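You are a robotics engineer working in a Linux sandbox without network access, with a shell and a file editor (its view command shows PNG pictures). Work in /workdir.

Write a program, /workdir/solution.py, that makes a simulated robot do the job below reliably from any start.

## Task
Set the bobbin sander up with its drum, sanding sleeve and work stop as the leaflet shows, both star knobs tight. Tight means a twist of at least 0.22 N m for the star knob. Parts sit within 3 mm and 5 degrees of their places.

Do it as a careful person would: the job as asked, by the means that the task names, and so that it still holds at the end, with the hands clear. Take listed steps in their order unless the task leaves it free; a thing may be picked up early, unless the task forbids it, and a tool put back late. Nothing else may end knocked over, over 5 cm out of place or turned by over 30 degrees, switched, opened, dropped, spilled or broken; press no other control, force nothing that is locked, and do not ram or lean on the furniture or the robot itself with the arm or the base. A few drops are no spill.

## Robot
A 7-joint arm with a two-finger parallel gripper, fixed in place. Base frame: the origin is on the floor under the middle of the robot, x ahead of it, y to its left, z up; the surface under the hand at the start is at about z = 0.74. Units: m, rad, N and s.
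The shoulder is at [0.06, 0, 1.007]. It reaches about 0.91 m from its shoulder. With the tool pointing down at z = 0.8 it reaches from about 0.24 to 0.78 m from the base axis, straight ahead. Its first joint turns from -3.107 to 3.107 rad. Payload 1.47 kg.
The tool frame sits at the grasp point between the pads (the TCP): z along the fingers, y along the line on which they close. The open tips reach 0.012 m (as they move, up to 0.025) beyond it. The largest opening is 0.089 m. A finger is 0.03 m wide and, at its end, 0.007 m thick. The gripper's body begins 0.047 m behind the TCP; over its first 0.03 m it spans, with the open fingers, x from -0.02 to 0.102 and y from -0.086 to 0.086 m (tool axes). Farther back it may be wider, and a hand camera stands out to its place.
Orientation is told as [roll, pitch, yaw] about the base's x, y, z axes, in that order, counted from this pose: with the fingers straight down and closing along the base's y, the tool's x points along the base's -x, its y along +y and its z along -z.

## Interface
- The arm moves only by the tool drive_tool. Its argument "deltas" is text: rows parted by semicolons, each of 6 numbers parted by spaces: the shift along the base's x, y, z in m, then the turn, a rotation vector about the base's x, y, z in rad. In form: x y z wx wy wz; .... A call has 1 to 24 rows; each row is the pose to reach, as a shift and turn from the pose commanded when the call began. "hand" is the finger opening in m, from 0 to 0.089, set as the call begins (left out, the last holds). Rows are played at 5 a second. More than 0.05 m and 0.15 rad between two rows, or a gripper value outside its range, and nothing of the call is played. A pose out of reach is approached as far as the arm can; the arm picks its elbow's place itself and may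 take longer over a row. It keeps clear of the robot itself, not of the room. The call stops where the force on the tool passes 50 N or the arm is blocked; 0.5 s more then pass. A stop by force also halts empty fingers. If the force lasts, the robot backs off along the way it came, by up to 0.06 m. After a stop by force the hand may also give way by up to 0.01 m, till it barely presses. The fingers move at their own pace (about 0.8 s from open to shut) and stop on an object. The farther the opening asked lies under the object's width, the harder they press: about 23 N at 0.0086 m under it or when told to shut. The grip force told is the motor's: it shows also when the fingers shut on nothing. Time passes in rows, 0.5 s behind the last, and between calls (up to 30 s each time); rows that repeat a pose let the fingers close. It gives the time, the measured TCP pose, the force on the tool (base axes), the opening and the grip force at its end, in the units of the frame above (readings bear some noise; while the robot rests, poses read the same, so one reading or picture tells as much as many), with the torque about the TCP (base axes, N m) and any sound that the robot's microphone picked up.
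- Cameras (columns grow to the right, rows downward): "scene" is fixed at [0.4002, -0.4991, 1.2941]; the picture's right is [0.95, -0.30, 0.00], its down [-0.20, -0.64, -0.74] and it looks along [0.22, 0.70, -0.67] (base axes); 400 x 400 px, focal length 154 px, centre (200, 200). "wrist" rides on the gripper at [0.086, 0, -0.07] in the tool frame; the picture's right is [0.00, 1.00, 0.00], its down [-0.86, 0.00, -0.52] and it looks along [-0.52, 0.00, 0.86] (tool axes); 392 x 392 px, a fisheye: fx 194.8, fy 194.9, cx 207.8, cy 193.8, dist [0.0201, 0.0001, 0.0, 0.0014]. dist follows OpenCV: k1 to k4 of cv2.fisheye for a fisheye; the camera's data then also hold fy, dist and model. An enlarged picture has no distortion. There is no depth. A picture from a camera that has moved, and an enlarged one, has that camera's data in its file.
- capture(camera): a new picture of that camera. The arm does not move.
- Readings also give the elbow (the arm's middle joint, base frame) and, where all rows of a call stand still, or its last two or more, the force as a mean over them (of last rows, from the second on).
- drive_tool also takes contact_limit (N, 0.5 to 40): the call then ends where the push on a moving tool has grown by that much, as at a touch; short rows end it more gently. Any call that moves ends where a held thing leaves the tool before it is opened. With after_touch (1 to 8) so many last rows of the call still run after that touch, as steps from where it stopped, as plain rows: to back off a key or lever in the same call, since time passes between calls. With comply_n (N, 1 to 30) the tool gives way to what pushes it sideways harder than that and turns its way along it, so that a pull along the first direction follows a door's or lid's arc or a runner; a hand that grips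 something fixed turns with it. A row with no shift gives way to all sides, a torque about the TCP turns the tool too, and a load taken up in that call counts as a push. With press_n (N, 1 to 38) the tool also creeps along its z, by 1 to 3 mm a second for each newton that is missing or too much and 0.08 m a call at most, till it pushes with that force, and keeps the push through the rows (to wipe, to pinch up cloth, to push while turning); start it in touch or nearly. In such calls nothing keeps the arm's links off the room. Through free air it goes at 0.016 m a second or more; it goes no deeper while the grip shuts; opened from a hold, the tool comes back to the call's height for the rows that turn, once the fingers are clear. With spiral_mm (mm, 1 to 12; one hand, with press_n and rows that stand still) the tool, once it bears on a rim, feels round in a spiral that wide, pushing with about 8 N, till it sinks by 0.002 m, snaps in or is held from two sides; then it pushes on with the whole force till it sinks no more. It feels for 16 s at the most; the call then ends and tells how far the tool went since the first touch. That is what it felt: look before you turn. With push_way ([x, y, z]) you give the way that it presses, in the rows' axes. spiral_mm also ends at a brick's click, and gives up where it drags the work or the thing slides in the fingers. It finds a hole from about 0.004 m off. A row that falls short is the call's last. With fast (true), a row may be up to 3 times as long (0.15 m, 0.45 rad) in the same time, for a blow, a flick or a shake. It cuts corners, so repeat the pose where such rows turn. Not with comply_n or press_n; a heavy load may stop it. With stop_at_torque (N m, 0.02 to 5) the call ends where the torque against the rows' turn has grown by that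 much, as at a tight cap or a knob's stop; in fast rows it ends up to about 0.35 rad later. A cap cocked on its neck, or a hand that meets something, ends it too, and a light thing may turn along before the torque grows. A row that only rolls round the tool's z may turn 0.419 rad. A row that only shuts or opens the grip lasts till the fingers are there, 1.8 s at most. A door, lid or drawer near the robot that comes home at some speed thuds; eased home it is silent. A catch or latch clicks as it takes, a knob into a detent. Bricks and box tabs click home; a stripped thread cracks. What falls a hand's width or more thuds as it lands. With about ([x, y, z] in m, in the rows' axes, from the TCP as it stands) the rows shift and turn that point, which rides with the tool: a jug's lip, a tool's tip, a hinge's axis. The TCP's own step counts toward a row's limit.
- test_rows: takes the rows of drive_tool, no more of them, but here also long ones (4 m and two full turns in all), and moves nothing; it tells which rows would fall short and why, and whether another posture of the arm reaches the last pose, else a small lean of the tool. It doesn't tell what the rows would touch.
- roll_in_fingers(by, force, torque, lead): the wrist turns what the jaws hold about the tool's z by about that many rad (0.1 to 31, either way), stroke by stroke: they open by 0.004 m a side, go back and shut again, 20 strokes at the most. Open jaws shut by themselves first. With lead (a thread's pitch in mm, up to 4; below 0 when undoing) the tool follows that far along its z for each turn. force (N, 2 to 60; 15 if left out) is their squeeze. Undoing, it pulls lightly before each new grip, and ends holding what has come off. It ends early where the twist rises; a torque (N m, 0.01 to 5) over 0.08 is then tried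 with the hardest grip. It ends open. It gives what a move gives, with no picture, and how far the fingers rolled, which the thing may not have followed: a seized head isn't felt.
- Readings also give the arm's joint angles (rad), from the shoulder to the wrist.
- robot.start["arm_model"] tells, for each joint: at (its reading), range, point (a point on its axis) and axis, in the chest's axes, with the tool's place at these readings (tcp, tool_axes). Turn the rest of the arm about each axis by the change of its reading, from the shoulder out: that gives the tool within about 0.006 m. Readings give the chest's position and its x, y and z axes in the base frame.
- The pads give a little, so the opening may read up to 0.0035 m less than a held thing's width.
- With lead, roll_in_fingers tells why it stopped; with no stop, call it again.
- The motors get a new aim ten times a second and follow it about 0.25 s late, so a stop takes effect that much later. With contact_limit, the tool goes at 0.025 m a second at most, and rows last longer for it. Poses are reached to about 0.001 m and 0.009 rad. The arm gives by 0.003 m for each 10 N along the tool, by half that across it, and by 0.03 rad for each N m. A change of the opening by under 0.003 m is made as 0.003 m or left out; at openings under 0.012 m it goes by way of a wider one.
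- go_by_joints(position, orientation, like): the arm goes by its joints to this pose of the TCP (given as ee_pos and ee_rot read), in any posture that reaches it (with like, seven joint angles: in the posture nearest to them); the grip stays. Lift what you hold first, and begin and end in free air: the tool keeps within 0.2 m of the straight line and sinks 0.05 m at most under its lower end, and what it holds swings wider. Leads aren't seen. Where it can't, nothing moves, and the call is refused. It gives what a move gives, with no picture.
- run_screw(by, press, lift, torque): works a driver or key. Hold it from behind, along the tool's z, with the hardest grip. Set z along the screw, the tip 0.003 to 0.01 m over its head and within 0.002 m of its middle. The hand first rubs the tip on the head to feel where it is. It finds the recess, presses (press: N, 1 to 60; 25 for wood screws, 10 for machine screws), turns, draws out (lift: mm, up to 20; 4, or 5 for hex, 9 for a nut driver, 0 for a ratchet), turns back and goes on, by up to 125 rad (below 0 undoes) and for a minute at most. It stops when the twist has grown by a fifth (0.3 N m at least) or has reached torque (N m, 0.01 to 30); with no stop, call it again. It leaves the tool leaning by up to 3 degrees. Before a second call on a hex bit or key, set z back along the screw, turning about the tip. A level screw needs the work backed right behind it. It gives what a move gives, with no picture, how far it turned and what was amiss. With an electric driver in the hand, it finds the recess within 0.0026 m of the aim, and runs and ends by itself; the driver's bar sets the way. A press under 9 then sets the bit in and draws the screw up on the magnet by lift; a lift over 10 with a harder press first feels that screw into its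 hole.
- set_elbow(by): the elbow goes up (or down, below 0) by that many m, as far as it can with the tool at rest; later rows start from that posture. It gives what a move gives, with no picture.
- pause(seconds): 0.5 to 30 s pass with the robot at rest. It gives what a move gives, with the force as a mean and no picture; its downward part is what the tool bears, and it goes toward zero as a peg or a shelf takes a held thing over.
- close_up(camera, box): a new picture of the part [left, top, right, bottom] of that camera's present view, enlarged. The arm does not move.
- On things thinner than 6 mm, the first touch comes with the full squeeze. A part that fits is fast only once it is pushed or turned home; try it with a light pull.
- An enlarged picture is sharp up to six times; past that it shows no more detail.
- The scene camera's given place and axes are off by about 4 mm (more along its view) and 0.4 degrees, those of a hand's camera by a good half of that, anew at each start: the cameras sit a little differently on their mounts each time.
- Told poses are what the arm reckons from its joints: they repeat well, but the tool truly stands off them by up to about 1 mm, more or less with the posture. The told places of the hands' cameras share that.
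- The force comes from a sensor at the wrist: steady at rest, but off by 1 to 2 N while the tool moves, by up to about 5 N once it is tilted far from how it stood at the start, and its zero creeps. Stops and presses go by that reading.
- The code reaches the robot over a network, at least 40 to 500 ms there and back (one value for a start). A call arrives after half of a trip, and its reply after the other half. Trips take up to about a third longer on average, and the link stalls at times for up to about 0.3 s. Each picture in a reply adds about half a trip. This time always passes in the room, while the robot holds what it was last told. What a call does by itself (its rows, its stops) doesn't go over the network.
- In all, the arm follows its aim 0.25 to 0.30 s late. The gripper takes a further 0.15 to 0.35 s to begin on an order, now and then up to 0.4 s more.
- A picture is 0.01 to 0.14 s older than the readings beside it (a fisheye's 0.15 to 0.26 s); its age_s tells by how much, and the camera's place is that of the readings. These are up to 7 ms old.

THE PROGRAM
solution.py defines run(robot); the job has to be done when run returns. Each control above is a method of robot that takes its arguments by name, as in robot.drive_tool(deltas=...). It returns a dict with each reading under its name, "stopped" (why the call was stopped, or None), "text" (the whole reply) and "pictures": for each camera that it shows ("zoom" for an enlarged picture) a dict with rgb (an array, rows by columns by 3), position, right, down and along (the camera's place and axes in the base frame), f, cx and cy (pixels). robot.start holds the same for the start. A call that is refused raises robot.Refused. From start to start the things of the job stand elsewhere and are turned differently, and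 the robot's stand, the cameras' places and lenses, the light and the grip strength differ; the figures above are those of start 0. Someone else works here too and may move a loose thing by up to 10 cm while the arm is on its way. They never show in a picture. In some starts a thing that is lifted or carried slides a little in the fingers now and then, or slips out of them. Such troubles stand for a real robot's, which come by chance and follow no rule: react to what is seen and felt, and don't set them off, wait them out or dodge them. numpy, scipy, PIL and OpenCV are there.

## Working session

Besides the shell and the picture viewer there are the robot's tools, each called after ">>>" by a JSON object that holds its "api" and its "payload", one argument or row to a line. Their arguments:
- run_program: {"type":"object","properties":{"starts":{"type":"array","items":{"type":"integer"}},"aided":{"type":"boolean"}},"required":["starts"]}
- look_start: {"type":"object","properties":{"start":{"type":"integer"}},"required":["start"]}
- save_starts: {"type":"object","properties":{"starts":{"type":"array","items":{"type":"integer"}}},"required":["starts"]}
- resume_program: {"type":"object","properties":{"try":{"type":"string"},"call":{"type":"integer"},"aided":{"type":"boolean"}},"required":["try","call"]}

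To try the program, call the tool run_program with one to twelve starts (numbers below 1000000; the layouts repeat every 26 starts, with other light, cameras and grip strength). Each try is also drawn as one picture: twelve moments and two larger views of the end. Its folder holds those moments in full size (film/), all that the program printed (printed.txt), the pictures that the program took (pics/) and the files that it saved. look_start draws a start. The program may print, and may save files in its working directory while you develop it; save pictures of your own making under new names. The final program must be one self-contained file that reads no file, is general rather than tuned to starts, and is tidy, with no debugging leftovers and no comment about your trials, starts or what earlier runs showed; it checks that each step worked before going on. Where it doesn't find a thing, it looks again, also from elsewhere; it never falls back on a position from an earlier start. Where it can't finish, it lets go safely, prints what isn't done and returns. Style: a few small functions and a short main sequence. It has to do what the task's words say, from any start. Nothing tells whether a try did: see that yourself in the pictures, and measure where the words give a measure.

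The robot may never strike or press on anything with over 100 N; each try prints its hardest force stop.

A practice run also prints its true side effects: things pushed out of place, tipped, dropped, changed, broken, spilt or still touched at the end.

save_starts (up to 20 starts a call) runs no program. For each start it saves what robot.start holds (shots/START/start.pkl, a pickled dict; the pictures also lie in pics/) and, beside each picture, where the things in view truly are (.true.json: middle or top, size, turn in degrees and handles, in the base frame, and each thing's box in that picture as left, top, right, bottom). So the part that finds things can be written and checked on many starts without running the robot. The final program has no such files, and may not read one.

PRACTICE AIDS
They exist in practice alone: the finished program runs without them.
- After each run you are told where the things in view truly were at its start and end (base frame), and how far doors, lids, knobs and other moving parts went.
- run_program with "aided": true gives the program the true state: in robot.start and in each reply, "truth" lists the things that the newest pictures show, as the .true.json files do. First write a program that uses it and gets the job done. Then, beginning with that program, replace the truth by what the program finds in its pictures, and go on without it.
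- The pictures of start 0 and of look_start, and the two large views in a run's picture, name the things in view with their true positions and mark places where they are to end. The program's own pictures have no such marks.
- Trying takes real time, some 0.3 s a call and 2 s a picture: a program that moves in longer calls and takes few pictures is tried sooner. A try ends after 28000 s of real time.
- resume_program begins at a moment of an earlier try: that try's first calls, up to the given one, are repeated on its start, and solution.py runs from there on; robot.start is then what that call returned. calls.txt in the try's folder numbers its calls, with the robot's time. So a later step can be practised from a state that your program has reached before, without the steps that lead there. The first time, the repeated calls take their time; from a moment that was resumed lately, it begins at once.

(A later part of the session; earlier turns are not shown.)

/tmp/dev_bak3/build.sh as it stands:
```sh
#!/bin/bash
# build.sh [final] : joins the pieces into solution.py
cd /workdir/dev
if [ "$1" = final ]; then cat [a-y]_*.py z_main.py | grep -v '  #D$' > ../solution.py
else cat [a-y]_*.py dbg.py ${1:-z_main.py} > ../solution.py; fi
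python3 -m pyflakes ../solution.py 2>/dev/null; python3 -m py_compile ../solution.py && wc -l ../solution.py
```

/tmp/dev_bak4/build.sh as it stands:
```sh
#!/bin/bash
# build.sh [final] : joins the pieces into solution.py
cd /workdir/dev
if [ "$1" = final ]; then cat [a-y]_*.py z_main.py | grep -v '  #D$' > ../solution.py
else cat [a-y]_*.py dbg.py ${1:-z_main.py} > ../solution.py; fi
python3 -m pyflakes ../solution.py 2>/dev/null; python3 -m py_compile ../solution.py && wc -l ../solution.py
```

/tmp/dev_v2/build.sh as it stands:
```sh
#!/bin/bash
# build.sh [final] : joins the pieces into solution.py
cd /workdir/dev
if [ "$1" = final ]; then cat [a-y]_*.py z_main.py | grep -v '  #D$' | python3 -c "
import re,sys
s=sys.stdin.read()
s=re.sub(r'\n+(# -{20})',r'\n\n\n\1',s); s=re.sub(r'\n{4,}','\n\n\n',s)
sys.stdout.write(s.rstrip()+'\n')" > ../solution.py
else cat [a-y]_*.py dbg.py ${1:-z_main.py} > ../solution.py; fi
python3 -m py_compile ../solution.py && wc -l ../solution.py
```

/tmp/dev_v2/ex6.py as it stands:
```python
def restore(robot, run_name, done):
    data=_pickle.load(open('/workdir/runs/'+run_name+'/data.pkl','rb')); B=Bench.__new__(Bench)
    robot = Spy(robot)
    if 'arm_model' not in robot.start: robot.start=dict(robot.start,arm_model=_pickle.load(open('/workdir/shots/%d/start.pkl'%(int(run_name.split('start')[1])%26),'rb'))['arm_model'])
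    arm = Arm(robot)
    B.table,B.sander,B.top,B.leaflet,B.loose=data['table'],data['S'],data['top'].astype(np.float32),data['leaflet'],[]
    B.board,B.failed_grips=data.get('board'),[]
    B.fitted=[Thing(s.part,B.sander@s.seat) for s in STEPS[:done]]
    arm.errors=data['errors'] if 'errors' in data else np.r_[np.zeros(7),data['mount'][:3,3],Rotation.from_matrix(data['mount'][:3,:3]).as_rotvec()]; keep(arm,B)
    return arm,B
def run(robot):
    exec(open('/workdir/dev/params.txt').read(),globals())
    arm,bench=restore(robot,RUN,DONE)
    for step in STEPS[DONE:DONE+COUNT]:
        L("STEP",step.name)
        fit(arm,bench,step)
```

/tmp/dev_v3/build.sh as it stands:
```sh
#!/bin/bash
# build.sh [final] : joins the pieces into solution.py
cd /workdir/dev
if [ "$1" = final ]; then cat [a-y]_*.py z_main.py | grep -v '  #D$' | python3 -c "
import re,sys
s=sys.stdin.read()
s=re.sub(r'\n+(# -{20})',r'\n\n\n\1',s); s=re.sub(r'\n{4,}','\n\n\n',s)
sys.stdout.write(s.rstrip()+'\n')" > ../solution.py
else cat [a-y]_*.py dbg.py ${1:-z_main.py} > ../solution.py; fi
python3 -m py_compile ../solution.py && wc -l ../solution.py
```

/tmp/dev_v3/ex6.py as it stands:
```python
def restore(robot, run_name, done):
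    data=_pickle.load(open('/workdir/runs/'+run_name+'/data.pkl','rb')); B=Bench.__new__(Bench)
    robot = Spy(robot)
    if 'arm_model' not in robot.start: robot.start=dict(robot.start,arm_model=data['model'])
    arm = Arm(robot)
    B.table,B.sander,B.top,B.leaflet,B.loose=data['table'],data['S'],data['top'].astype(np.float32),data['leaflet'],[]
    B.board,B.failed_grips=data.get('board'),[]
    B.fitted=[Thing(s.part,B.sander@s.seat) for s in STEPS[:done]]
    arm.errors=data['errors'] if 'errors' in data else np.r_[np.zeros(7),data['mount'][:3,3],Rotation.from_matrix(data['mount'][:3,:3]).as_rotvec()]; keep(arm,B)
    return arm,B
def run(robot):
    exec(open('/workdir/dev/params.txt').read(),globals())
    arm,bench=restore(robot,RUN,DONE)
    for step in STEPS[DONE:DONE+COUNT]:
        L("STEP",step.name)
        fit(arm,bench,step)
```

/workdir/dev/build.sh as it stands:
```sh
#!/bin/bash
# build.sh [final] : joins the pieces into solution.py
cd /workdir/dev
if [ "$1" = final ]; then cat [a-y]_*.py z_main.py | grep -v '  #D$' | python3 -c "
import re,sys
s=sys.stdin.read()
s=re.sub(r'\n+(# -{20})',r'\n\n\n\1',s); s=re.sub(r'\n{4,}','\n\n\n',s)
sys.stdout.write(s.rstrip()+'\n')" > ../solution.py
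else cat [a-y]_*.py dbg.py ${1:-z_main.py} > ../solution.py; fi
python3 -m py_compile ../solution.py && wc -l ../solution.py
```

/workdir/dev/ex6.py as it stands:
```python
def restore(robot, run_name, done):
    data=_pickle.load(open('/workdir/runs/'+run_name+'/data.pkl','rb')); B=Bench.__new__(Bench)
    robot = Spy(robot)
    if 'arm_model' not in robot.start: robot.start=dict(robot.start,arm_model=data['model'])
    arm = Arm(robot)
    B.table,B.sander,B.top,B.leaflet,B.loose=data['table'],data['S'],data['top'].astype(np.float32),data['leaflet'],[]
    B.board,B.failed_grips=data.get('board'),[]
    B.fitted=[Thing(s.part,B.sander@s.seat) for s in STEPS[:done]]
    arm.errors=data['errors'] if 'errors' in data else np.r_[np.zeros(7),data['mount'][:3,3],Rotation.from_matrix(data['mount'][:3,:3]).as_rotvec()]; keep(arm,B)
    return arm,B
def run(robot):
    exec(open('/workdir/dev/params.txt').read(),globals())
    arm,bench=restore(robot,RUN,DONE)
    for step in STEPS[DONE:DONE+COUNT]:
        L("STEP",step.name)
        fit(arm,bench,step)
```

```bash
cd /workdir; tail -2 /tmp/w_new.txt; diff /tmp/w_old.txt /tmp/w_new.txt | wc -l; echo "RUN='052_start49';DONE=4;COUNT=1" > dev/params.txt; dev/build.sh ex6.py; sed -n 200,212p runs/051_start49/calls.txt
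```

```text
miss 028_start0 35 [0.473, 0.403, 0.765] 0 [-0.081  0.293 -0.001]
{'hit': 132, 'miss': 19, 'false': 12, 'n': 307}
0
1582 ../solution.py
200 415.8 s capture
201 416.4 s close_up
202 417.4 s drive_tool
203 418.6 s pause
204 419.8 s pause
205 420.0 s capture
206 420.5 s close_up
207 426.2 s drive_tool
208 428.6 s drive_tool
209 429.7 s drive_tool
210 432.3 s drive_tool
211 433.5 s pause
212 434.6 s pause
```

>>> {"api": "resume_program", "payload": {
  "try": "051_start49",
  "call": 212,
  "aided": true
}}

```text
start 49: the program ran to its end; ended at 507 s after 38 calls; force stops 0; side effects: none; picture: runs/053_start49/film.png
truly, at the start (base frame, m): drum washer middle [0.437, 0.356, 0.765], turned -93.0 degrees; throat ring middle [0.532, 0.307, 0.766], turned -93.0 degrees; rubber drum middle [0.424, -0.128, 0.785], turned -177.0 degrees; sanding sleeve middle [0.769, -0.312, 0.785], turned -119.0 degrees; drum washer middle [0.433, 0.268, 0.765], turned -93.0 degrees; work stop middle [0.722, -0.23, 0.751], turned 93.0 degrees; star knob middle [0.541, -0.281, 0.753], turned 15.0 degrees; star knob middle [0.591, -0.118, 0.753], turned 160.0 degrees; parts board middle [0.489, 0.309, 0.753], turned -93.0 degrees
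truly, at the end (base frame, m): drum washer middle [0.605, 0.06, 0.753], turned -107.0 degrees; throat ring middle [0.605, 0.06, 0.762], turned -143.0 degrees; rubber drum middle [0.605, 0.059, 0.801], turned -136.0 degrees; sanding sleeve middle [0.605, 0.06, 0.801], turned -98.0 degrees; drum washer middle [0.605, 0.06, 0.849], turned -91.0 degrees; work stop middle [0.722, -0.23, 0.751], turned 93.0 degrees; star knob middle [0.541, -0.281, 0.753], turned 15.0 degrees; star knob middle [0.591, -0.118, 0.753], turned 160.0 degrees; leaflet middle [0.828, 0.112, 0.873], turned -95.0 degrees; parts board middle [0.489, 0.309, 0.753], turned -93.0 degrees
```

```bash
cd /workdir; grep -v '^  #' runs/053_start49/log.txt | cut -c1-200 | uniq; echo "SEED=1;CHANCE=0.75;WHICH=range(8)" > dev/params.txt; dev/build.sh ex14.py
```

```text
S [0.6054 0.0599 0.766 ] -0.07618788034032056 errors [ 0.   1.6 -0.3 -1.1  1.1  0.4 -0.2  1.5 -1.7 -3.7  2.6  1.3 -3.5] board [0.4886 0.3103]
STEP upper washer
    spot work stop [ 0.7217 -0.23    0.751 ] 1.0 0.69 0.91
    spot star knob [ 0.592  -0.1174  0.7535] 1.0 0.97 1.0
    spot star knob [ 0.5416 -0.2813  0.7535] 1.0 0.93 1.0
    spot washer [0.597  0.1753 0.769 ] 1.0 0.56 0.3
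    spot washer [ 0.5215 -0.0361  0.769 ] 1.0 0.51 0.4
    spot star knob [ 0.591  -0.1177  0.7535] 1.0 0.96 0.95
    spot washer [0.5316 0.071  0.769 ] 1.0 0.73 0.99
    hold washer 3.0 [ 0.4747  0.1502  0.7941 -0.1502  0.7    -0.    ] (0.068,) 0.38
    spot star knob [ 0.5911 -0.1181  0.7535] 1.0 0.89 0.94
    spot star knob [0.5286 0.0838 0.7842] -0.0 0.53 0.32
    spot washer [0.5314 0.0741 0.769 ] 1.0 0.57 0.56
    unseen washer @12 [0.5308 0.0736 0.769 ] q=0.75 tilt=[-0.  0.] | true [0.531, 0.073, 0.769] tilt 0 yaw -113.0 err=[-0.2  0.6  0. ]
    hold washer 3.0 [ 0.4743  0.1559  0.7941 -0.1558  0.7001  0.0001] (0.068,) 0.38
    between washer @17 [0.5314 0.0734 0.769 ] q=0.73 tilt=[-0. -0.] | true [0.531, 0.073, 0.769] tilt 0 yaw -113.0 err=[0.4 0.4 0. ]
    held washer @25 [0.6047 0.06   0.8909] q=0.86 tilt=[ 0.2 -0.6] off=[-0.  -0.   2.2] rot=[ 0.3 -0.2  0. ] | true [0.605, 0.06, 0.89] tilt 1 yaw -93.0 err=[-0.3  0.   0.9]
    line_up 0.37 0.011 [-0.4618 -0.1808  0.1393]
    left 0.4 try 0 [0.8, -1.0, -2.3]
    lowered washer @29 [0.6059 0.0596 0.8546] q=0.00 tilt=[ 0.  -0.1] | true [0.606, 0.06, 0.854] tilt 0 yaw -93.0 err=[-0.1 -0.4  0.6]
    check washer @38 [0.6053 0.0599 0.8496] q=0.85 tilt=[-0.2  0. ] off=[-0.1 -0.2  0.8] rot=[-0.  -0.2  0. ] | true [0.605, 0.06, 0.849] tilt 0 yaw -91.0 err=[ 0.3 -0.1  0.6]
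    colour 1.0
1602 ../solution.py
```

>>> {"api": "run_program", "payload": {
  "starts": [20,21,22,23,24,25,26,27],
  "aided": true
}}

```text
start 20: the program ran to its end; ended at 1893 s after 825 calls; force stops 0; side effects: none; picture: runs/054_start20/film.png
truly, at the start (base frame, m): drum washer middle [0.494, 0.622, 0.765], turned -126.0 degrees; throat ring middle [0.546, 0.529, 0.766], turned -126.0 degrees; rubber drum middle [0.431, 0.088, 0.785], turned -143.0 degrees; sanding sleeve middle [0.573, -0.07, 0.785], turned 66.0 degrees; drum washer middle [0.442, 0.551, 0.765], turned -126.0 degrees; work stop middle [0.458, -0.048, 0.751], turned 11.0 degrees; star knob middle [0.768, -0.075, 0.753], turned 24.0 degrees; star knob middle [0.528, -0.22, 0.753], turned 72.0 degrees
truly, at the end (base frame, m): throat ring middle [0.605, 0.26, 0.762], turned -170.0 degrees; sanding sleeve middle [0.605, 0.26, 0.801], turned 57.0 degrees; drum washer middle [0.605, 0.26, 0.849], turned -170.0 degrees; work stop middle [0.605, 0.36, 0.777], turned 90.0 degrees; star knob middle [0.567, 0.36, 0.801], turned 95.0 degrees; star knob middle [0.605, 0.26, 0.865], turned 106.0 degrees; parts board middle [0.488, 0.556, 0.753], turned -137.0 degrees; leaflet middle [0.892, 0.304, 0.873], turned -80.0 degrees
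Trying again, as the lower washer was let go in practice.
Trying again, as the washer had to be drawn clear.
Trying again, as the rubber drum was let go in practice.
Trying again, as the sanding sleeve was let go in practice.
Trying again, as the washer does not lie between the fingers as expected.
Trying again, as the washer slipped out of the fingers.
Trying again, as the spindle's star knob was let go in practice.
Trying again, as the work stop was let go in practice.
Trying again, as the stud's star knob needs another hold.
Trying again, as the stud's star knob was let go in practice.
Trying again, as the star knob had to be drawn clear.
Trying again, as the star knob had to be drawn clear.
Trying again, as the stud's star knob needs another hold.
The sander is set up.

start 21: the program ran to its end; ended at 1722 s after 799 calls; force stops 0; side effects: none; picture: runs/054_start21/film.png
truly, at the start (base frame, m): drum washer middle [0.575, 0.429, 0.765], turned -88.0 degrees; throat ring middle [0.674, 0.388, 0.766], turned -88.0 degrees; rubber drum middle [0.55, -0.135, 0.785], turned 52.0 degrees; sanding sleeve middle [0.55, -0.315, 0.785], turned -155.0 degrees; drum washer middle [0.579, 0.341, 0.765], turned -88.0 degrees; work stop middle [0.452, -0.117, 0.751], turned 10.0 degrees; star knob middle [0.676, -0.283, 0.753], turned -140.0 degrees; star knob middle [0.471, -0.315, 0.753], turned -179.0 degrees
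truly, at the end (base frame, m): drum washer middle [0.555, 0.11, 0.849], turned 161.0 degrees; throat ring middle [0.555, 0.11, 0.762], turned -168.0 degrees; sanding sleeve middle [0.555, 0.11, 0.801], turned -97.0 degrees; work stop middle [0.554, 0.211, 0.777], turned 90.0 degrees; star knob middle [0.555, 0.11, 0.865], turned -127.0 degrees; star knob middle [0.517, 0.21, 0.801], turned -107.0 degrees; parts board middle [0.631, 0.388, 0.753], turned -88.0 degrees; leaflet middle [0.844, 0.087, 0.873], turned -88.0 degrees
Trying again, as the lower washer was let go in practice.
Trying again, as the throat ring was let go in practice.
Trying again, as the rubber drum was let go in practice.
Trying again, as the sanding sleeve was let go in practice.
Trying again, as the upper washer was let go in practice.
Trying again, as the washer does not lie between the fingers as expected.
Trying again, as the washer does not lie between the fingers as expected.
Trying again, as the washer does not lie between the fingers as expected.
Trying again, as the washer had to be drawn clear.
Trying again, as the work stop was let go in practice.
The sander is set up.

start 22: the program ran to its end; ended at 4832 s after 2712 calls; force stops 0; side effects: none; picture: runs/054_start22/film.png
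truly, at the start (base frame, m): drum washer middle [0.422, 0.356, 0.765], turned -101.0 degrees; throat ring middle [0.509, 0.295, 0.766], turned -101.0 degrees; rubber drum middle [0.628, -0.391, 0.785], turned 170.0 degrees; sanding sleeve middle [0.375, -0.071, 0.785], turned -162.0 degrees; drum washer middle [0.406, 0.269, 0.765], turned -101.0 degrees; work stop middle [0.64, -0.161, 0.751], turned 95.0 degrees; star knob middle [0.616, -0.301, 0.753], turned 85.0 degrees; star knob middle [0.307, -0.201, 0.753], turned -178.0 degrees; parts board middle [0.467, 0.302, 0.753], turned -101.0 degrees
truly, at the end (base frame, m): drum washer middle [0.555, 0.06, 0.849], turned -120.0 degrees; throat ring middle [0.555, 0.06, 0.762], turned -92.0 degrees; sanding sleeve middle [0.556, 0.06, 0.801], turned -150.0 degrees; work stop middle [0.641, -0.157, 0.759], turned 100.0 degrees; star knob middle [0.535, -0.151, 0.753], turned 46.0 degrees; star knob middle [0.555, 0.06, 0.865], turned -156.0 degrees; leaflet middle [0.841, 0.154, 0.873], turned -90.0 degrees
Trying again, as the throat ring was let go in practice.
Trying again, as the rubber drum was let go in practice.
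Trying again, as the rubber drum needs another hold.
Trying again, as the robot refused a call: it found no way there; nothing moved.
Trying again, as the spindle's star knob needs another hold.
Trying again, as the spindle's star knob was let go in practice.
Trying again, as the work stop was let go in practice.
Trying again, as the work stop is not seen clearly.
Trying again, as the work stop is not seen clearly.
Trying again, as the work stop is not seen clearly.
Trying again, as the work stop is not seen clearly.
Trying again, as the work stop is not seen clearly.
Trying again, as the work stop is not seen clearly.
Trying again, as the work stop is not seen clearly.
Trying again, as the work stop is not seen clearly.
Trying again, as the work stop is not seen clearly.
Trying again, as the work stop is not seen clearly.
Trying again, as the work stop is not seen clearly.
Trying again, as the work stop is not seen clearly.
Trying again, as the work stop is not seen clearly.
Trying again, as the work stop is not seen clearly.
Trying again, as the work stop is not seen clearly.
Trying again, as the work stop is not seen clearly.
Trying again, as the work stop is not seen clearly.
Trying again, as the work stop is not seen clearly.
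Trying again, as the work stop is not seen clearly.
Stopped, as the work stop could not be fitted. Not done: work stop, stud's star knob

start 23: the program ran to its end; ended at 2289 s after 1177 calls; force stops 0; side effects: none; picture: runs/054_start23/film.png
truly, at the start (base frame, m): drum washer middle [0.437, 0.356, 0.765], turned -93.0 degrees; throat ring middle [0.532, 0.307, 0.766], turned -93.0 degrees; rubber drum middle [0.424, -0.128, 0.785], turned -177.0 degrees; sanding sleeve middle [0.769, -0.312, 0.785], turned -119.0 degrees; drum washer middle [0.433, 0.268, 0.765], turned -93.0 degrees; work stop middle [0.722, -0.229, 0.751], turned 93.0 degrees; star knob middle [0.542, -0.281, 0.753], turned 15.0 degrees; star knob middle [0.592, -0.118, 0.753], turned 160.0 degrees
truly, at the end (base frame, m): drum washer middle [0.605, 0.061, 0.849], turned -84.0 degrees; throat ring middle [0.604, 0.06, 0.762], turned -167.0 degrees; sanding sleeve middle [0.605, 0.061, 0.801], turned -98.0 degrees; work stop middle [0.658, 0.028, 0.777], turned 106.0 degrees; star knob middle [0.605, 0.06, 0.865], turned 26.0 degrees; star knob middle [0.374, -0.104, 0.756], turned -111.0 degrees; parts board middle [0.489, 0.309, 0.753], turned -93.0 degrees
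Trying again, as the lower washer was let go in practice.
Trying again, as the throat ring slipped out of the fingers.
Trying again, as the rubber drum was let go in practice.
Trying again, as the upper washer was let go in practice.
Trying again, as the fingers touched something beside the washer.
Trying again, as the spindle's star knob was let go in practice.
Trying again, as the star knob slipped out of the fingers.
Trying again, as the work stop was let go in practice.
Trying again, as the work stop had to be drawn clear.
Trying again, as the work stop had to be drawn clear.
Trying again, as the work stop had to be drawn clear.
Trying again, as the work stop had to be drawn clear.
Trying again, as no work stop is seen.
Trying again, as no work stop is seen.
Trying again, as no work stop is seen.
Trying again, as no work stop is seen.
Trying again, as no work stop is seen.
Trying again, as no work stop is seen.
Trying again, as no work stop is seen.
Trying again, as no work stop is seen.
Trying again, as no work stop is seen.
Trying again, as no work stop is seen.
Trying again, as no work stop is seen.
Trying again, as no work stop is seen.
Trying again, as no work stop is seen.
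Trying again, as no work stop is seen.
Trying again, as no work stop is seen.
Stopped, as the work stop could not be fitted. Not done: work stop, stud's star knob

start 24: the program ran to its end; ended at 2092 s after 1134 calls; force stops 0; side effects: none; picture: runs/054_start24/film.png
truly, at the start (base frame, m): drum washer middle [0.503, 0.572, 0.765], turned -117.0 degrees; throat ring middle [0.57, 0.49, 0.766], turned -117.0 degrees; rubber drum middle [0.723, -0.108, 0.785], turned 111.0 degrees; sanding sleeve middle [0.473, -0.001, 0.785], turned 54.0 degrees; drum washer middle [0.463, 0.494, 0.765], turned -117.0 degrees; work stop middle [0.363, 0.179, 0.751], turned 15.0 degrees; star knob middle [0.602, -0.121, 0.753], turned 152.0 degrees; star knob middle [0.354, -0.011, 0.753], turned 40.0 degrees
truly, at the end (base frame, m): drum washer middle [0.555, 0.21, 0.849], turned -125.0 degrees; throat ring middle [0.555, 0.21, 0.762], turned -167.0 degrees; sanding sleeve middle [0.556, 0.21, 0.801], turned 78.0 degrees; work stop middle [0.525, 0.266, 0.777], turned -101.0 degrees; star knob middle [0.555, 0.21, 0.865], turned 171.0 degrees; star knob middle [0.414, 0.026, 0.753], turned 50.0 degrees; parts board middle [0.532, 0.509, 0.753], turned -117.0 degrees
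Trying again, as the throat ring was let go in practice.
Trying again, as the rubber drum was let go in practice.
Trying again, as the sanding sleeve was let go in practice.
Trying again, as the spindle's star knob was let go in practice.
Trying again, as the work stop was let go in practice.
Trying again, as no work stop is seen.
Trying again, as no work stop is seen.
Trying again, as no work stop is seen.
Trying again, as no work stop is seen.
Trying again, as no work stop is seen.
Trying again, as no work stop is seen.
Trying again, as no work stop is seen.
Trying again, as no work stop is seen.
Trying again, as no work stop is seen.
Trying again, as no work stop is seen.
Trying again, as no work stop is seen.
Trying again, as no work stop is seen.
Trying again, as no work stop is seen.
Trying again, as no work stop is seen.
Trying again, as no work stop is seen.
Trying again, as no work stop is seen.
Trying again, as no work stop is seen.
Trying again, as no work stop is seen.
Trying again, as no work stop is seen.
Stopped, as the work stop could not be fitted. Not done: work stop, stud's star knob

start 25: the program ran to its end; ended at 1753 s after 709 calls; force stops 0; side effects: none; picture: runs/054_start25/film.png
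truly, at the start (base frame, m): drum washer middle [0.507, 0.294, 0.765], turned -112.0 degrees; throat ring middle [0.58, 0.217, 0.766], turned -112.0 degrees; rubber drum middle [0.715, -0.315, 0.785], turned 29.0 degrees; sanding sleeve middle [0.428, -0.193, 0.785], turned -113.0 degrees; drum washer middle [0.474, 0.212, 0.765], turned -112.0 degrees; work stop middle [0.512, -0.359, 0.751], turned -102.0 degrees; star knob middle [0.352, -0.408, 0.753], turned 15.0 degrees; star knob middle [0.74, -0.432, 0.753], turned 49.0 degrees; parts board middle [0.541, 0.233, 0.753], turned -112.0 degrees
truly, at the end (base frame, m): drum washer middle [0.605, -0.039, 0.849], turned -179.0 degrees; throat ring middle [0.605, -0.04, 0.762], turned -107.0 degrees; sanding sleeve middle [0.606, -0.04, 0.801], turned -82.0 degrees; work stop middle [0.605, 0.06, 0.777], turned -90.0 degrees; star knob middle [0.567, 0.06, 0.801], turned -13.0 degrees; star knob middle [0.605, -0.04, 0.865], turned 29.0 degrees; parts board middle [0.541, 0.233, 0.753], turned -112.0 degrees; leaflet middle [0.859, 0.013, 0.873], turned -99.0 degrees
Trying again, as the lower washer was let go in practice.
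Trying again, as the throat ring was let go in practice.
Trying again, as the upper washer was let go in practice.
Trying again, as the spindle's star knob needs another hold.
Trying again, as the spindle's star knob was let go in practice.
Trying again, as the stud's star knob needs another hold.
Trying again, as the stud's star knob was let go in practice.
Trying again, as the stud's star knob needs another hold.
The sander is set up.

start 26: the program ran to its end; ended at 2155 s after 1029 calls; force stops 0; side effects: none; picture: runs/054_start26/film.png
truly, at the start (base frame, m): drum washer middle [0.473, 0.403, 0.765], turned -76.0 degrees; throat ring middle [0.578, 0.384, 0.766], turned -76.0 degrees; rubber drum middle [0.727, -0.179, 0.785], turned 9.0 degrees; sanding sleeve middle [0.584, -0.315, 0.785], turned -165.0 degrees; drum washer middle [0.495, 0.317, 0.765], turned -76.0 degrees; work stop middle [0.4, -0.166, 0.751], turned -55.0 degrees; star knob middle [0.384, -0.321, 0.753], turned -101.0 degrees; star knob middle [0.514, -0.067, 0.753], turned 74.0 degrees
truly, at the end (base frame, m): drum washer middle [0.555, 0.11, 0.849], turned -114.0 degrees; throat ring middle [0.555, 0.11, 0.762], turned -36.0 degrees; sanding sleeve middle [0.555, 0.11, 0.801], turned -106.0 degrees; work stop middle [0.555, 0.211, 0.777], turned 90.0 degrees; star knob middle [0.517, 0.21, 0.801], turned -108.0 degrees; star knob middle [0.555, 0.11, 0.865], turned -66.0 degrees; parts board middle [0.537, 0.373, 0.753], turned -76.0 degrees; leaflet middle [0.781, 0.144, 0.873], turned -94.0 degrees
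Trying again, as the throat ring was let go in practice.
Trying again, as the throat ring does not lie between the fingers as expected.
Trying again, as the throat ring does not lie between the fingers as expected.
Trying again, as the throat ring does not lie between the fingers as expected.
Trying again, as the throat ring had to be drawn clear.
Trying again, as the sanding sleeve was let go in practice.
Trying again, as the spindle's star knob was let go in practice.
Trying again, as the spindle's star knob needs another hold.
Trying again, as the spindle's star knob needs another hold.
Trying again, as the work stop was let go in practice.
Trying again, as the work stop is not seen clearly.
Trying again, as the stud's star knob was let go in practice.
Trying again, as the stud's star knob needs another hold.
Trying again, as the stud's star knob needs another hold.
The sander is set up.

start 27: the program ran to its end; ended at 2683 s after 1246 calls; force stops 0; side effects: none; picture: runs/054_start27/film.png
truly, at the start (base frame, m): drum washer middle [0.192, 0.592, 0.765], turned -35.0 degrees; throat ring middle [0.284, 0.647, 0.766], turned -35.0 degrees; rubber drum middle [0.709, 0.283, 0.785], turned -36.0 degrees; sanding sleeve middle [0.769, 0.203, 0.785], turned 159.0 degrees; drum washer middle [0.265, 0.542, 0.765], turned -35.0 degrees; work stop middle [0.766, 0.398, 0.751], turned -126.0 degrees; star knob middle [0.659, 0.096, 0.753], turned 6.0 degrees; star knob middle [0.634, 0.173, 0.753], turned 115.0 degrees
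truly, at the end (base frame, m): drum washer middle [0.491, 0.435, 0.849], turned -72.0 degrees; throat ring middle [0.491, 0.435, 0.762], turned 10.0 degrees; sanding sleeve middle [0.492, 0.435, 0.801], turned -175.0 degrees; work stop middle [0.358, 0.331, 0.759], turned 73.0 degrees; star knob middle [0.491, 0.435, 0.865], turned -42.0 degrees; star knob middle [0.683, 0.02, 0.753], turned -55.0 degrees; parts board middle [0.259, 0.612, 0.753], turned -35.0 degrees
Trying again, as the lower washer was let go in practice.
Trying again, as the throat ring was let go in practice.
Trying again, as the rubber drum was let go in practice.
Trying again, as the rubber drum needs another hold.
Trying again, as the rubber drum needs another hold.
Trying again, as the upper washer was let go in practice.
Trying again, as the spindle's star knob was let go in practice.
Trying again, as the work stop needs another hold.
Trying again, as the work stop was let go in practice.
Trying again, as no work stop is seen.
Trying again, as no work stop is seen.
Trying again, as no work stop is seen.
Trying again, as no work stop is seen.
Trying again, as no work stop is seen.
Trying again, as no work stop is seen.
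Trying again, as no work stop is seen.
Trying again, as no work stop is seen.
Trying again, as no work stop is seen.
Trying again, as no work stop is seen.
Trying again, as no work stop is seen.
Trying again, as no work stop is seen.
Trying again, as no work stop is seen.
Trying again, as no work stop is seen.
Trying again, as no work stop is seen.
Trying again, as no work stop is seen.
Trying again, as no work stop is seen.
Trying again, as no work stop is seen.
Stopped, as the work stop could not be fitted. Not done: work stop, stud's star knob
```

```bash
cd /workdir; cat dev/show.py; for s in 22 23 24 27 26; do echo "== $s"; grep -n "DROP work stop" -A400 runs/054_start$s/log.txt | grep -v 'drive\|pause\|close_up\|colour\|spot star\|go_by' | cut -c1-170 | uniq | head -$([ $s = 23 ] && echo 70 || echo 22); done
```

```text
import sys
exec(open('/workdir/dev/tl.py').read())
d=sys.argv[1]; cols=int(sys.argv[2]); size=int(sys.argv[3]); ims=[]
for a in sys.argv[4:]:
    dd,n=(a.split(':') if ':' in a else (d,a)); n=int(n); v=load(dd,n); items=[]
    for f in glob.glob('/workdir/runs/'+dd+'/note%03d_*.pkl'%n):
        q=pickle.load(open(f,'rb')); items.append((PARTS[q['part']],q['pose']))
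    ims.append(draw(v,items,k=2,text=a))
sheet(ims,cols,size=size)
== 22
833:    DROP work stop at [ 0.6395 -0.1619  0.808 ] of 0 24
835-TROUBLE the work stop was let go in practice
837-  #552 capture
839-  #554 capture
840-    NOTE work stop [0.641, -0.157, 0.759] tilt 90
841-    NOTE work stop [0.641, -0.157, 0.759] tilt 90
849-  #562 capture
851-    check work stop @563 [0.5553 0.1592 0.7786] q=0.05 tilt=[-0. -0.] off=[-0.3 -0.5  1.1] rot=[ 0.  -0.  -0.7] | true [0.641, -0.157, 0.759] tilt 90 yaw 100.0 err=[-
855-  #566 capture
857-    check work stop @567 [0.5552 0.1597 0.7794] q=0.06 tilt=[-0. -0.] off=[-0.4 -0.3  1.6] rot=[ 0.  -0.   0.5] | true [0.641, -0.157, 0.759] tilt 90 yaw 100.0 err=[-
863-  #572 capture
869-  #577 capture
870-    spot work stop [ 0.6438 -0.1688  0.751 ] 1.0 0.84 0.57
872-    hold work stop 0.0 [ 0.6037 -0.2847  0.7728  0.4539  0.7     0.    ] (0.058,) 0.239
877-  #582 capture
883-    unseen work stop @583 [ 0.6471 -0.1697  0.751 ] q=0.17 tilt=[-0.  0.] | true [0.641, -0.157, 0.759] tilt 90 yaw 100.0 err=[  6.1 -12.7  -8. ]
889-  #589 capture
894-  #593 capture
895-    spot work stop [ 0.6437 -0.1688  0.751 ] 1.0 0.87 0.59
897-    hold work stop 0.0 [ 0.6035 -0.2846  0.7727  0.4435  0.7     0.    ] (0.058,) 0.24
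902-  #598 capture
908-    unseen work stop @599 [ 0.6469 -0.17    0.751 ] q=0.17 tilt=[-0. -0.] | true [0.641, -0.157, 0.759] tilt 90 yaw 100.0 err=[  5.9 -13.   -8. ]
== 23
758:    DROP work stop at [ 0.6547 -0.007   0.8827] of 14 29
760-TROUBLE the work stop was let go in practice
762-  #509 capture
764-  #511 capture
765-    NOTE drum washer [0.605, 0.061, 0.849] tilt 0
766-    NOTE throat ring [0.604, 0.06, 0.762] tilt 0
767-    NOTE sanding sleeve [0.605, 0.061, 0.801] tilt 0
768-    NOTE work stop [0.645, 0.008, 0.777] tilt 0
769-    NOTE star knob [0.605, 0.06, 0.865] tilt 0
770-    NOTE star knob [0.374, -0.104, 0.756] tilt 62
771-    NOTE drum washer [0.605, 0.061, 0.849] tilt 0
772-    NOTE throat ring [0.604, 0.06, 0.762] tilt 0
773-    NOTE sanding sleeve [0.605, 0.061, 0.801] tilt 0
774-    NOTE work stop [0.645, 0.008, 0.777] tilt 0
775-    NOTE star knob [0.605, 0.06, 0.865] tilt 0
776-    NOTE star knob [0.374, -0.104, 0.756] tilt 62
781-  #516 capture
783-    check work stop @517 [0.605  0.1591 0.7783] q=0.05 tilt=[-0. -0.] off=[-0.3 -0.5  1.1] rot=[ 0.  -0.  -0.7] | true [0.645, 0.008, 0.777] tilt 0 yaw 84.0 err=[-40.
787-  #520 capture
789-    check work stop @521 [0.6054 0.1603 0.7776] q=0.06 tilt=[-0. -0.] off=[-0.1 -0.2  0.3] rot=[ 0.  -0.   0.6] | true [0.645, 0.008, 0.777] tilt 0 yaw 84.0 err=[-39.
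796-  #525 capture
805-  #530 capture
808-  #533 capture
809-    spot work stop [0.6453 0.0075 0.777 ] 1.0 0.63 0.97
811-    hold work stop NONE
815-  #537 capture
816-    spot work stop [0.6444 0.0085 0.7767] 1.0 0.71 0.86
823-    close work stop @538 [0.6439 0.0083 0.7756] q=0.97 tilt=[-0.1  0. ] | true [0.645, 0.008, 0.777] tilt 0 yaw 84.0 err=[-1.1  0.3 -1.4]
824-    hold work stop NONE
825-    drag [ 0.5812 -0.003   0.8139  1.312   0.95    0.    ] [0.0078 0.029  0.    ]
832-TROUBLE the work stop had to be drawn clear
835-  #547 capture
837-  #549 capture
838-    NOTE drum washer [0.605, 0.061, 0.849] tilt 0
839-    NOTE throat ring [0.604, 0.06, 0.762] tilt 0
840-    NOTE sanding sleeve [0.605, 0.061, 0.801] tilt 0
841-    NOTE work stop [0.648, 0.011, 0.777] tilt 0
842-    NOTE star knob [0.605, 0.06, 0.865] tilt 0
843-    NOTE star knob [0.374, -0.104, 0.756] tilt 62
844-    NOTE drum washer [0.605, 0.061, 0.849] tilt 0
845-    NOTE throat ring [0.604, 0.06, 0.762] tilt 0
846-    NOTE sanding sleeve [0.605, 0.061, 0.801] tilt 0
847-    NOTE work stop [0.648, 0.011, 0.777] tilt 0
848-    NOTE star knob [0.605, 0.06, 0.865] tilt 0
849-    NOTE star knob [0.374, -0.104, 0.756] tilt 62
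856-  #556 capture
858-    check work stop @557 [0.6049 0.1593 0.7783] q=0.06 tilt=[-0. -0.] off=[-0.3 -0.4  1.3] rot=[ 0.  -0.  -0.4] | true [0.648, 0.011, 0.777] tilt 0 yaw 85.0 err=[-43.
863-  #561 capture
865-    check work stop @562 [0.6053 0.1598 0.7784] q=0.06 tilt=[-0. -0.] off=[-0.2 -0.4  1.3] rot=[ 0. -0.  0.] | true [0.648, 0.011, 0.777] tilt 0 yaw 85.0 err=[-42.7 1
867-    hold work stop NONE
871-  #566 capture
872-    spot work stop [0.6473 0.0108 0.7769] 1.0 0.7 0.71
875-    close work stop @567 [0.6468 0.0108 0.7755] q=0.96 tilt=[-0.2  0.1] | true [0.648, 0.011, 0.777] tilt 0 yaw 85.0 err=[-1.2 -0.2 -1.5]
876-    hold work stop NONE
877-    drag [ 0.5869  0.0185  0.811  -0.2803  0.      0.    ] [0.0078 0.029  0.    ]
883-TROUBLE the work stop had to be drawn clear
886-  #575 capture
888-  #577 capture
889-    NOTE drum washer [0.605, 0.061, 0.849] tilt 0
890-    NOTE throat ring [0.604, 0.06, 0.762] tilt 0
891-    NOTE sanding sleeve [0.605, 0.061, 0.801] tilt 0
892-    NOTE work stop [0.649, 0.012, 0.777] tilt 0
893-    NOTE star knob [0.605, 0.06, 0.865] tilt 0
894-    NOTE star knob [0.374, -0.104, 0.756] tilt 62
895-    NOTE drum washer [0.605, 0.061, 0.849] tilt 0
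896-    NOTE throat ring [0.604, 0.06, 0.762] tilt 0
897-    NOTE sanding sleeve [0.605, 0.061, 0.801] tilt 0
898-    NOTE work stop [0.649, 0.012, 0.777] tilt 0
899-    NOTE star knob [0.605, 0.06, 0.865] tilt 0
900-    NOTE star knob [0.374, -0.104, 0.756] tilt 62
== 24
671:    DROP work stop at [0.522  0.2895 0.8484] of 22 25
673-TROUBLE the work stop was let go in practice
675-  #448 capture
677-  #450 capture
678-    NOTE throat ring [0.555, 0.21, 0.762] tilt 0
679-    NOTE sanding sleeve [0.556, 0.21, 0.801] tilt 0
680-    NOTE work stop [0.525, 0.266, 0.777] tilt 0
681-    NOTE star knob [0.555, 0.21, 0.865] tilt 0
682-    NOTE drum washer [0.555, 0.21, 0.849] tilt 0
683-    NOTE throat ring [0.555, 0.21, 0.762] tilt 0
684-    NOTE sanding sleeve [0.556, 0.21, 0.801] tilt 0
685-    NOTE work stop [0.525, 0.266, 0.777] tilt 0
686-    NOTE star knob [0.555, 0.21, 0.865] tilt 0
693-  #457 capture
695-    check work stop @458 [0.5545 0.3104 0.779 ] q=0.14 tilt=[ 0. -0.] off=[-0.  -0.4  1.4] rot=[ 0.   0.  -0.5] | true [0.525, 0.266, 0.777] tilt 0 yaw -101.0 err=[29
699-  #461 capture
701-    check work stop @462 [0.5543 0.3114 0.7772] q=0.17 tilt=[0. 0.] off=[ 0.1  0.3 -0.7] rot=[-0.   0.   1.2] | true [0.525, 0.266, 0.777] tilt 0 yaw -101.0 err=[29.3
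706-  #466 capture
712-  #471 capture
716-  #475 capture
722-  #480 capture
727-  #485 capture
== 27
893:    DROP work stop at [0.4025 0.3468 0.8725] of 18 26
895-TROUBLE the work stop was let go in practice
897-  #583 capture
899-  #585 capture
900-    NOTE work stop [0.358, 0.331, 0.759] tilt 90
901-    NOTE star knob [0.683, 0.02, 0.753] tilt 180
902-    NOTE work stop [0.358, 0.331, 0.759] tilt 90
903-    NOTE star knob [0.683, 0.02, 0.753] tilt 180
910-  #592 capture
912-    check work stop @593 [0.4194 0.5055 0.7788] q=0.07 tilt=[-0. -0.] off=[-0.6 -0.4  1.6] rot=[ 0. -0.  0.] | true [0.358, 0.331, 0.759] tilt 90 yaw 73.0 err=[ 61.4 
917-  #597 capture
919-    check work stop @598 [0.4196 0.5062 0.7786] q=0.06 tilt=[ 0. -0.] off=[-0.3 -0.3  1.1] rot=[ 0.  -0.   0.3] | true [0.358, 0.331, 0.759] tilt 90 yaw 73.0 err=[ 61
925-  #603 capture
930-  #607 capture
933-  #610 capture
938-  #614 capture
939-    spot work stop [0.3518 0.3401 0.751 ] 1.0 0.58 0.32
945-  #619 capture
949-TROUBLE no work stop is seen
951-  #621 capture
953-  #623 capture
954-    NOTE work stop [0.358, 0.331, 0.759] tilt 90
== 26
977:    DROP work stop at [0.5546 0.2121 0.8583] of 32 34
979-TROUBLE the work stop was let go in practice
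981-  #641 capture
983-  #643 capture
984-    NOTE work stop [0.584, 0.284, 0.772] tilt 169
985-    NOTE work stop [0.584, 0.284, 0.772] tilt 169
992-  #650 capture
994-    check work stop @651 [0.554  0.2113 0.7786] q=0.04 tilt=[-0. -0.] off=[-0.3 -0.2  1. ] rot=[ 0. -0.  1.] | true [0.584, 0.284, 0.772] tilt 169 yaw 65.0 err=[-30. 
998-  #654 capture
1000-    check work stop @655 [0.5547 0.2116 0.7782] q=0.07 tilt=[ 0. -0.] off=[ 0.1 -0.2  0.4] rot=[0.  0.  0.2] | true [0.584, 0.284, 0.772] tilt 169 yaw 65.0 err=[-29.
1002-    spot work stop [0.5886 0.2847 0.751 ] 1.0 0.56 0.45
1007-  #660 capture
1013-  #665 capture
1014-    spot work stop [0.5939 0.2822 0.751 ] 1.0 0.57 0.67
1015-    hold work stop NONE
1019-  #669 capture
1020-    spot work stop [0.5851 0.2794 0.751 ] 1.0 0.54 0.43
1023-    unseen work stop @670 [0.5921 0.2762 0.751 ] q=0.34 tilt=[ 0. -0.] | true [0.584, 0.284, 0.772] tilt 169 yaw 65.0 err=[  8.1  -7.8 -21. ]
1028-  #675 capture
1034-  #680 capture
1035-    spot work stop [0.5949 0.2824 0.751 ] 1.0 0.57 0.65
1037-    hold work stop NONE
```

```bash
cd /workdir; grep -n "DROP work stop" -A900 runs/054_start23/log.txt | grep 'drag\|TROUBLE\|NOTE work\|press_n\|capture' | cut -c1-260 | uniq | sed -n 8,50p;  grep -n "DROP work stop" -A900 runs/054_start26/log.txt | grep -v 'drive\|pause\|close_up\|colour\|spot star\|go_by\|capture\|check' | cut -c1-200 | uniq | sed -n 10,50p; python3 dev/show.py 054_start22 4 390 577 582 583 054_start27:614 054_start24:457 054_start24:466 054_start24:471 054_start24:475 054_start24:480 054_start23:537 054_start26:665 054_start26:669
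```

```text
796-  #525 capture
805-  #530 capture
808-  #533 capture
815-  #537 capture
825-    drag [ 0.5812 -0.003   0.8139  1.312   0.95    0.    ] [0.0078 0.029  0.    ]
830-  #543 drive {'press_n': 6, 'push_way': [0, 0, -1], 'n': 11} t=1151.6 p=[0.6481, 0.0269, 0.8095] r=[-0.002, 0.951, -1.833] F=[0.6, -0.1, -0.8] T=[0.11, 0.04, 0.08] w=0.0 g=22.4 J=[-0.5, 1.4, 0.5, 0.8, -2.6, -1.2, 1.3] 
832-TROUBLE the work stop had to be drawn clear
835-  #547 capture
837-  #549 capture
841-    NOTE work stop [0.648, 0.011, 0.777] tilt 0
847-    NOTE work stop [0.648, 0.011, 0.777] tilt 0
856-  #556 capture
863-  #561 capture
871-  #566 capture
877-    drag [ 0.5869  0.0185  0.811  -0.2803  0.      0.    ] [0.0078 0.029  0.    ]
881-  #571 drive {'press_n': 6, 'push_way': [0, 0, -1], 'n': 10} t=1201.6 p=[0.6534, 0.0427, 0.8047] r=[0.008, -0.005, 2.881] F=[-0.5, 0.7, -2.0] T=[-0.07, -0.03, 0.01] w=0.0 g=22.4 J=[0.0, 0.6, 0.0, 1.7, -0.0, 0.9, 0.4] 
883-TROUBLE the work stop had to be drawn clear
886-  #575 capture
888-  #577 capture
892-    NOTE work stop [0.649, 0.012, 0.777] tilt 0
898-    NOTE work stop [0.649, 0.012, 0.777] tilt 0
905-  #582 capture
911-  #586 capture
918-  #590 capture
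925-    drag [ 0.5889  0.0185  0.8124 -0.2803  0.      0.    ] [0.0078 0.029  0.    ]
929-  #595 drive {'press_n': 6, 'push_way': [0, 0, -1], 'n': 11} t=1238.6 p=[0.657, 0.0395, 0.811] r=[-0.002, 0.005, 2.882] F=[-2.6, -2.0, 6.2] T=[-0.11, -0.07, 0.0] w=0.0 g=22.6 J=[0.0, 0.6, 0.0, 1.7, -0.0, 0.9, 0.3] 
931-TROUBLE the work stop had to be drawn clear
933-  #598 capture
935-  #600 capture
939-    NOTE work stop [0.654, 0.016, 0.777] tilt 0
945-    NOTE work stop [0.654, 0.016, 0.777] tilt 0
951-  #604 capture
957-  #608 capture
965-  #613 capture
975-    drag [0.5939 0.0081 0.8153 1.5627 0.95   0.    ] [0.   0.03 0.  ]
980-  #619 drive {'press_n': 6, 'push_way': [0, 0, -1], 'n': 11} t=1279.7 p=[0.6548, 0.0338, 0.8143] r=[0.01, 0.948, -1.564] F=[-0.6, -2.3, 5.7] T=[0.1, 0.09, 0.12] w=0.0 g=23.0 J=[-1.1, 1.5, 1.4, 1.5, -0.6, 1.1, -1.5] 
982-TROUBLE the work stop had to be drawn clear
985-  #623 capture
987-  #625 capture
991-    NOTE work stop [0.658, 0.028, 0.777] tilt 0
997-    NOTE work stop [0.658, 0.028, 0.777] tilt 0
1006-  #632 capture
1012-  #636 capture
1035-    spot work stop [0.5949 0.2824 0.751 ] 1.0 0.57 0.65
1037-    hold work stop NONE
1041-    spot work stop [0.5852 0.2793 0.751 ] 1.0 0.55 0.42
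1044-    unseen work stop @684 [0.5938 0.2754 0.751 ] q=0.34 tilt=[0. 0.] | true [0.584, 0.284, 0.772] tilt 169 yaw 65.0 err=[  9.8  -8.6 -21. ]
1054-    spot work stop [0.5939 0.2825 0.751 ] 1.0 0.57 0.66
1056-    hold work stop NONE
1061-    spot work stop [0.585  0.2794 0.751 ] 1.0 0.56 0.44
1064-    unseen work stop @697 [0.5932 0.2757 0.751 ] q=0.34 tilt=[0. 0.] | true [0.584, 0.284, 0.772] tilt 169 yaw 65.0 err=[  9.2  -8.3 -21. ]
1075-    spot work stop [0.5937 0.2825 0.751 ] 1.0 0.59 0.65
1076-    hold work stop NONE
1080-    spot work stop [0.5853 0.2793 0.751 ] 1.0 0.54 0.42
1083-    unseen work stop @710 [0.5895 0.2779 0.751 ] q=0.35 tilt=[ 0. -0.] | true [0.584, 0.284, 0.772] tilt 169 yaw 65.0 err=[  5.5  -6.1 -21. ]
1095-    spot work stop [0.5947 0.2822 0.751 ] 1.0 0.59 0.64
1097-    hold work stop NONE
1102-    spot work stop [0.5854 0.2794 0.751 ] 1.0 0.55 0.44
1105-    unseen work stop @725 [0.594  0.2754 0.751 ] q=0.34 tilt=[0. 0.] | true [0.584, 0.284, 0.772] tilt 169 yaw 65.0 err=[ 10.   -8.6 -21. ]
1117-    spot work stop [0.5936 0.2829 0.751 ] 1.0 0.56 0.67
1119-    hold work stop NONE
1124-    spot work stop [0.5852 0.2795 0.751 ] 1.0 0.54 0.43
1126-    unseen work stop @740 [0.5887 0.2782 0.751 ] q=0.32 tilt=[ 0. -0.] | true [0.584, 0.284, 0.772] tilt 169 yaw 65.0 err=[  4.7  -5.8 -21. ]
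1127-TROUBLE the work stop is not seen clearly
1132-    NOTE work stop [0.584, 0.284, 0.772] tilt 169
1133-    NOTE work stop [0.584, 0.284, 0.772] tilt 169
1146-    spot work stop [0.5888 0.2847 0.751 ] 1.0 0.57 0.45
1158-    spot work stop [0.5948 0.2823 0.751 ] 1.0 0.57 0.64
1160-    hold work stop NONE
1165-    spot work stop [0.5853 0.2794 0.751 ] 1.0 0.54 0.42
1168-    unseen work stop @767 [0.5937 0.2755 0.751 ] q=0.34 tilt=[ 0. -0.] | true [0.584, 0.284, 0.772] tilt 169 yaw 65.0 err=[  9.7  -8.5 -21. ]
1179-    spot work stop [0.5935 0.2827 0.751 ] 1.0 0.55 0.68
1183-    hold work stop NONE
1187-    spot work stop [0.5854 0.2794 0.751 ] 1.0 0.53 0.44
1190-    unseen work stop @780 [0.583  0.2837 0.7707] q=0.92 tilt=[ 0.  10.1] | true [0.584, 0.284, 0.772] tilt 169 yaw 65.0 err=[-1.  -0.3 -1.3]
1191-    hold work stop 3.0 [ 0.5957  0.509   0.7998 -0.7863  0.7614  0.2247] (0.058,) 0.182
1199-    between work stop @787 [0.5824 0.2839 0.771 ] q=0.88 tilt=[ 0.  10.1] | true [0.584, 0.284, 0.772] tilt 169 yaw 65.0 err=[-1.6 -0.1 -1. ]
1208-    held work stop @795 [0.5546 0.2108 0.8341] q=0.94 tilt=[-0.5  0.3] off=[-0.4 -0.4 -0.4] rot=[-0.1 -0.3 -0.3] | true [0.556, 0.21, 0.835] tilt 179 yaw 90.0 err=[-1.4  0.8 -0.9]
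1209-    line_up 0.94 0.013 [-0.2855  0.3836  1.3177]
1215-    held work stop @800 [0.5543 0.2111 0.823 ] q=0.92 tilt=[-0.2  0.2] off=[-0.1 -0.2 -0. ] rot=[-0.  -0.1  0.1] | true [0.556, 0.211, 0.824] tilt 179 yaw 90.0 err=[-1.7  0.1 -1. ]
1216-    line_up 0.21 0.005 [-0.4806 -0.1309  1.1677]
1218-    left -0.1 try 0 [0.7, -0.5, -0.9]
1221-    lowered work stop @803 [0.554  0.2111 0.777 ] q=0.00 tilt=[ 0.3 -0.1] | true [0.555, 0.211, 0.778] tilt 179 yaw 90.0 err=[-1.   0.1 -1. ]
1234-S [0.5548 0.1113 0.766 ] 0.09988287284539592 errors [ 0.  -0.5  2.  -0.5  1.4 -0.3 -0.1 -1.7 -0.  -0.6 -2.6  4.1  1.5] board [0.5354 0.3741]
```

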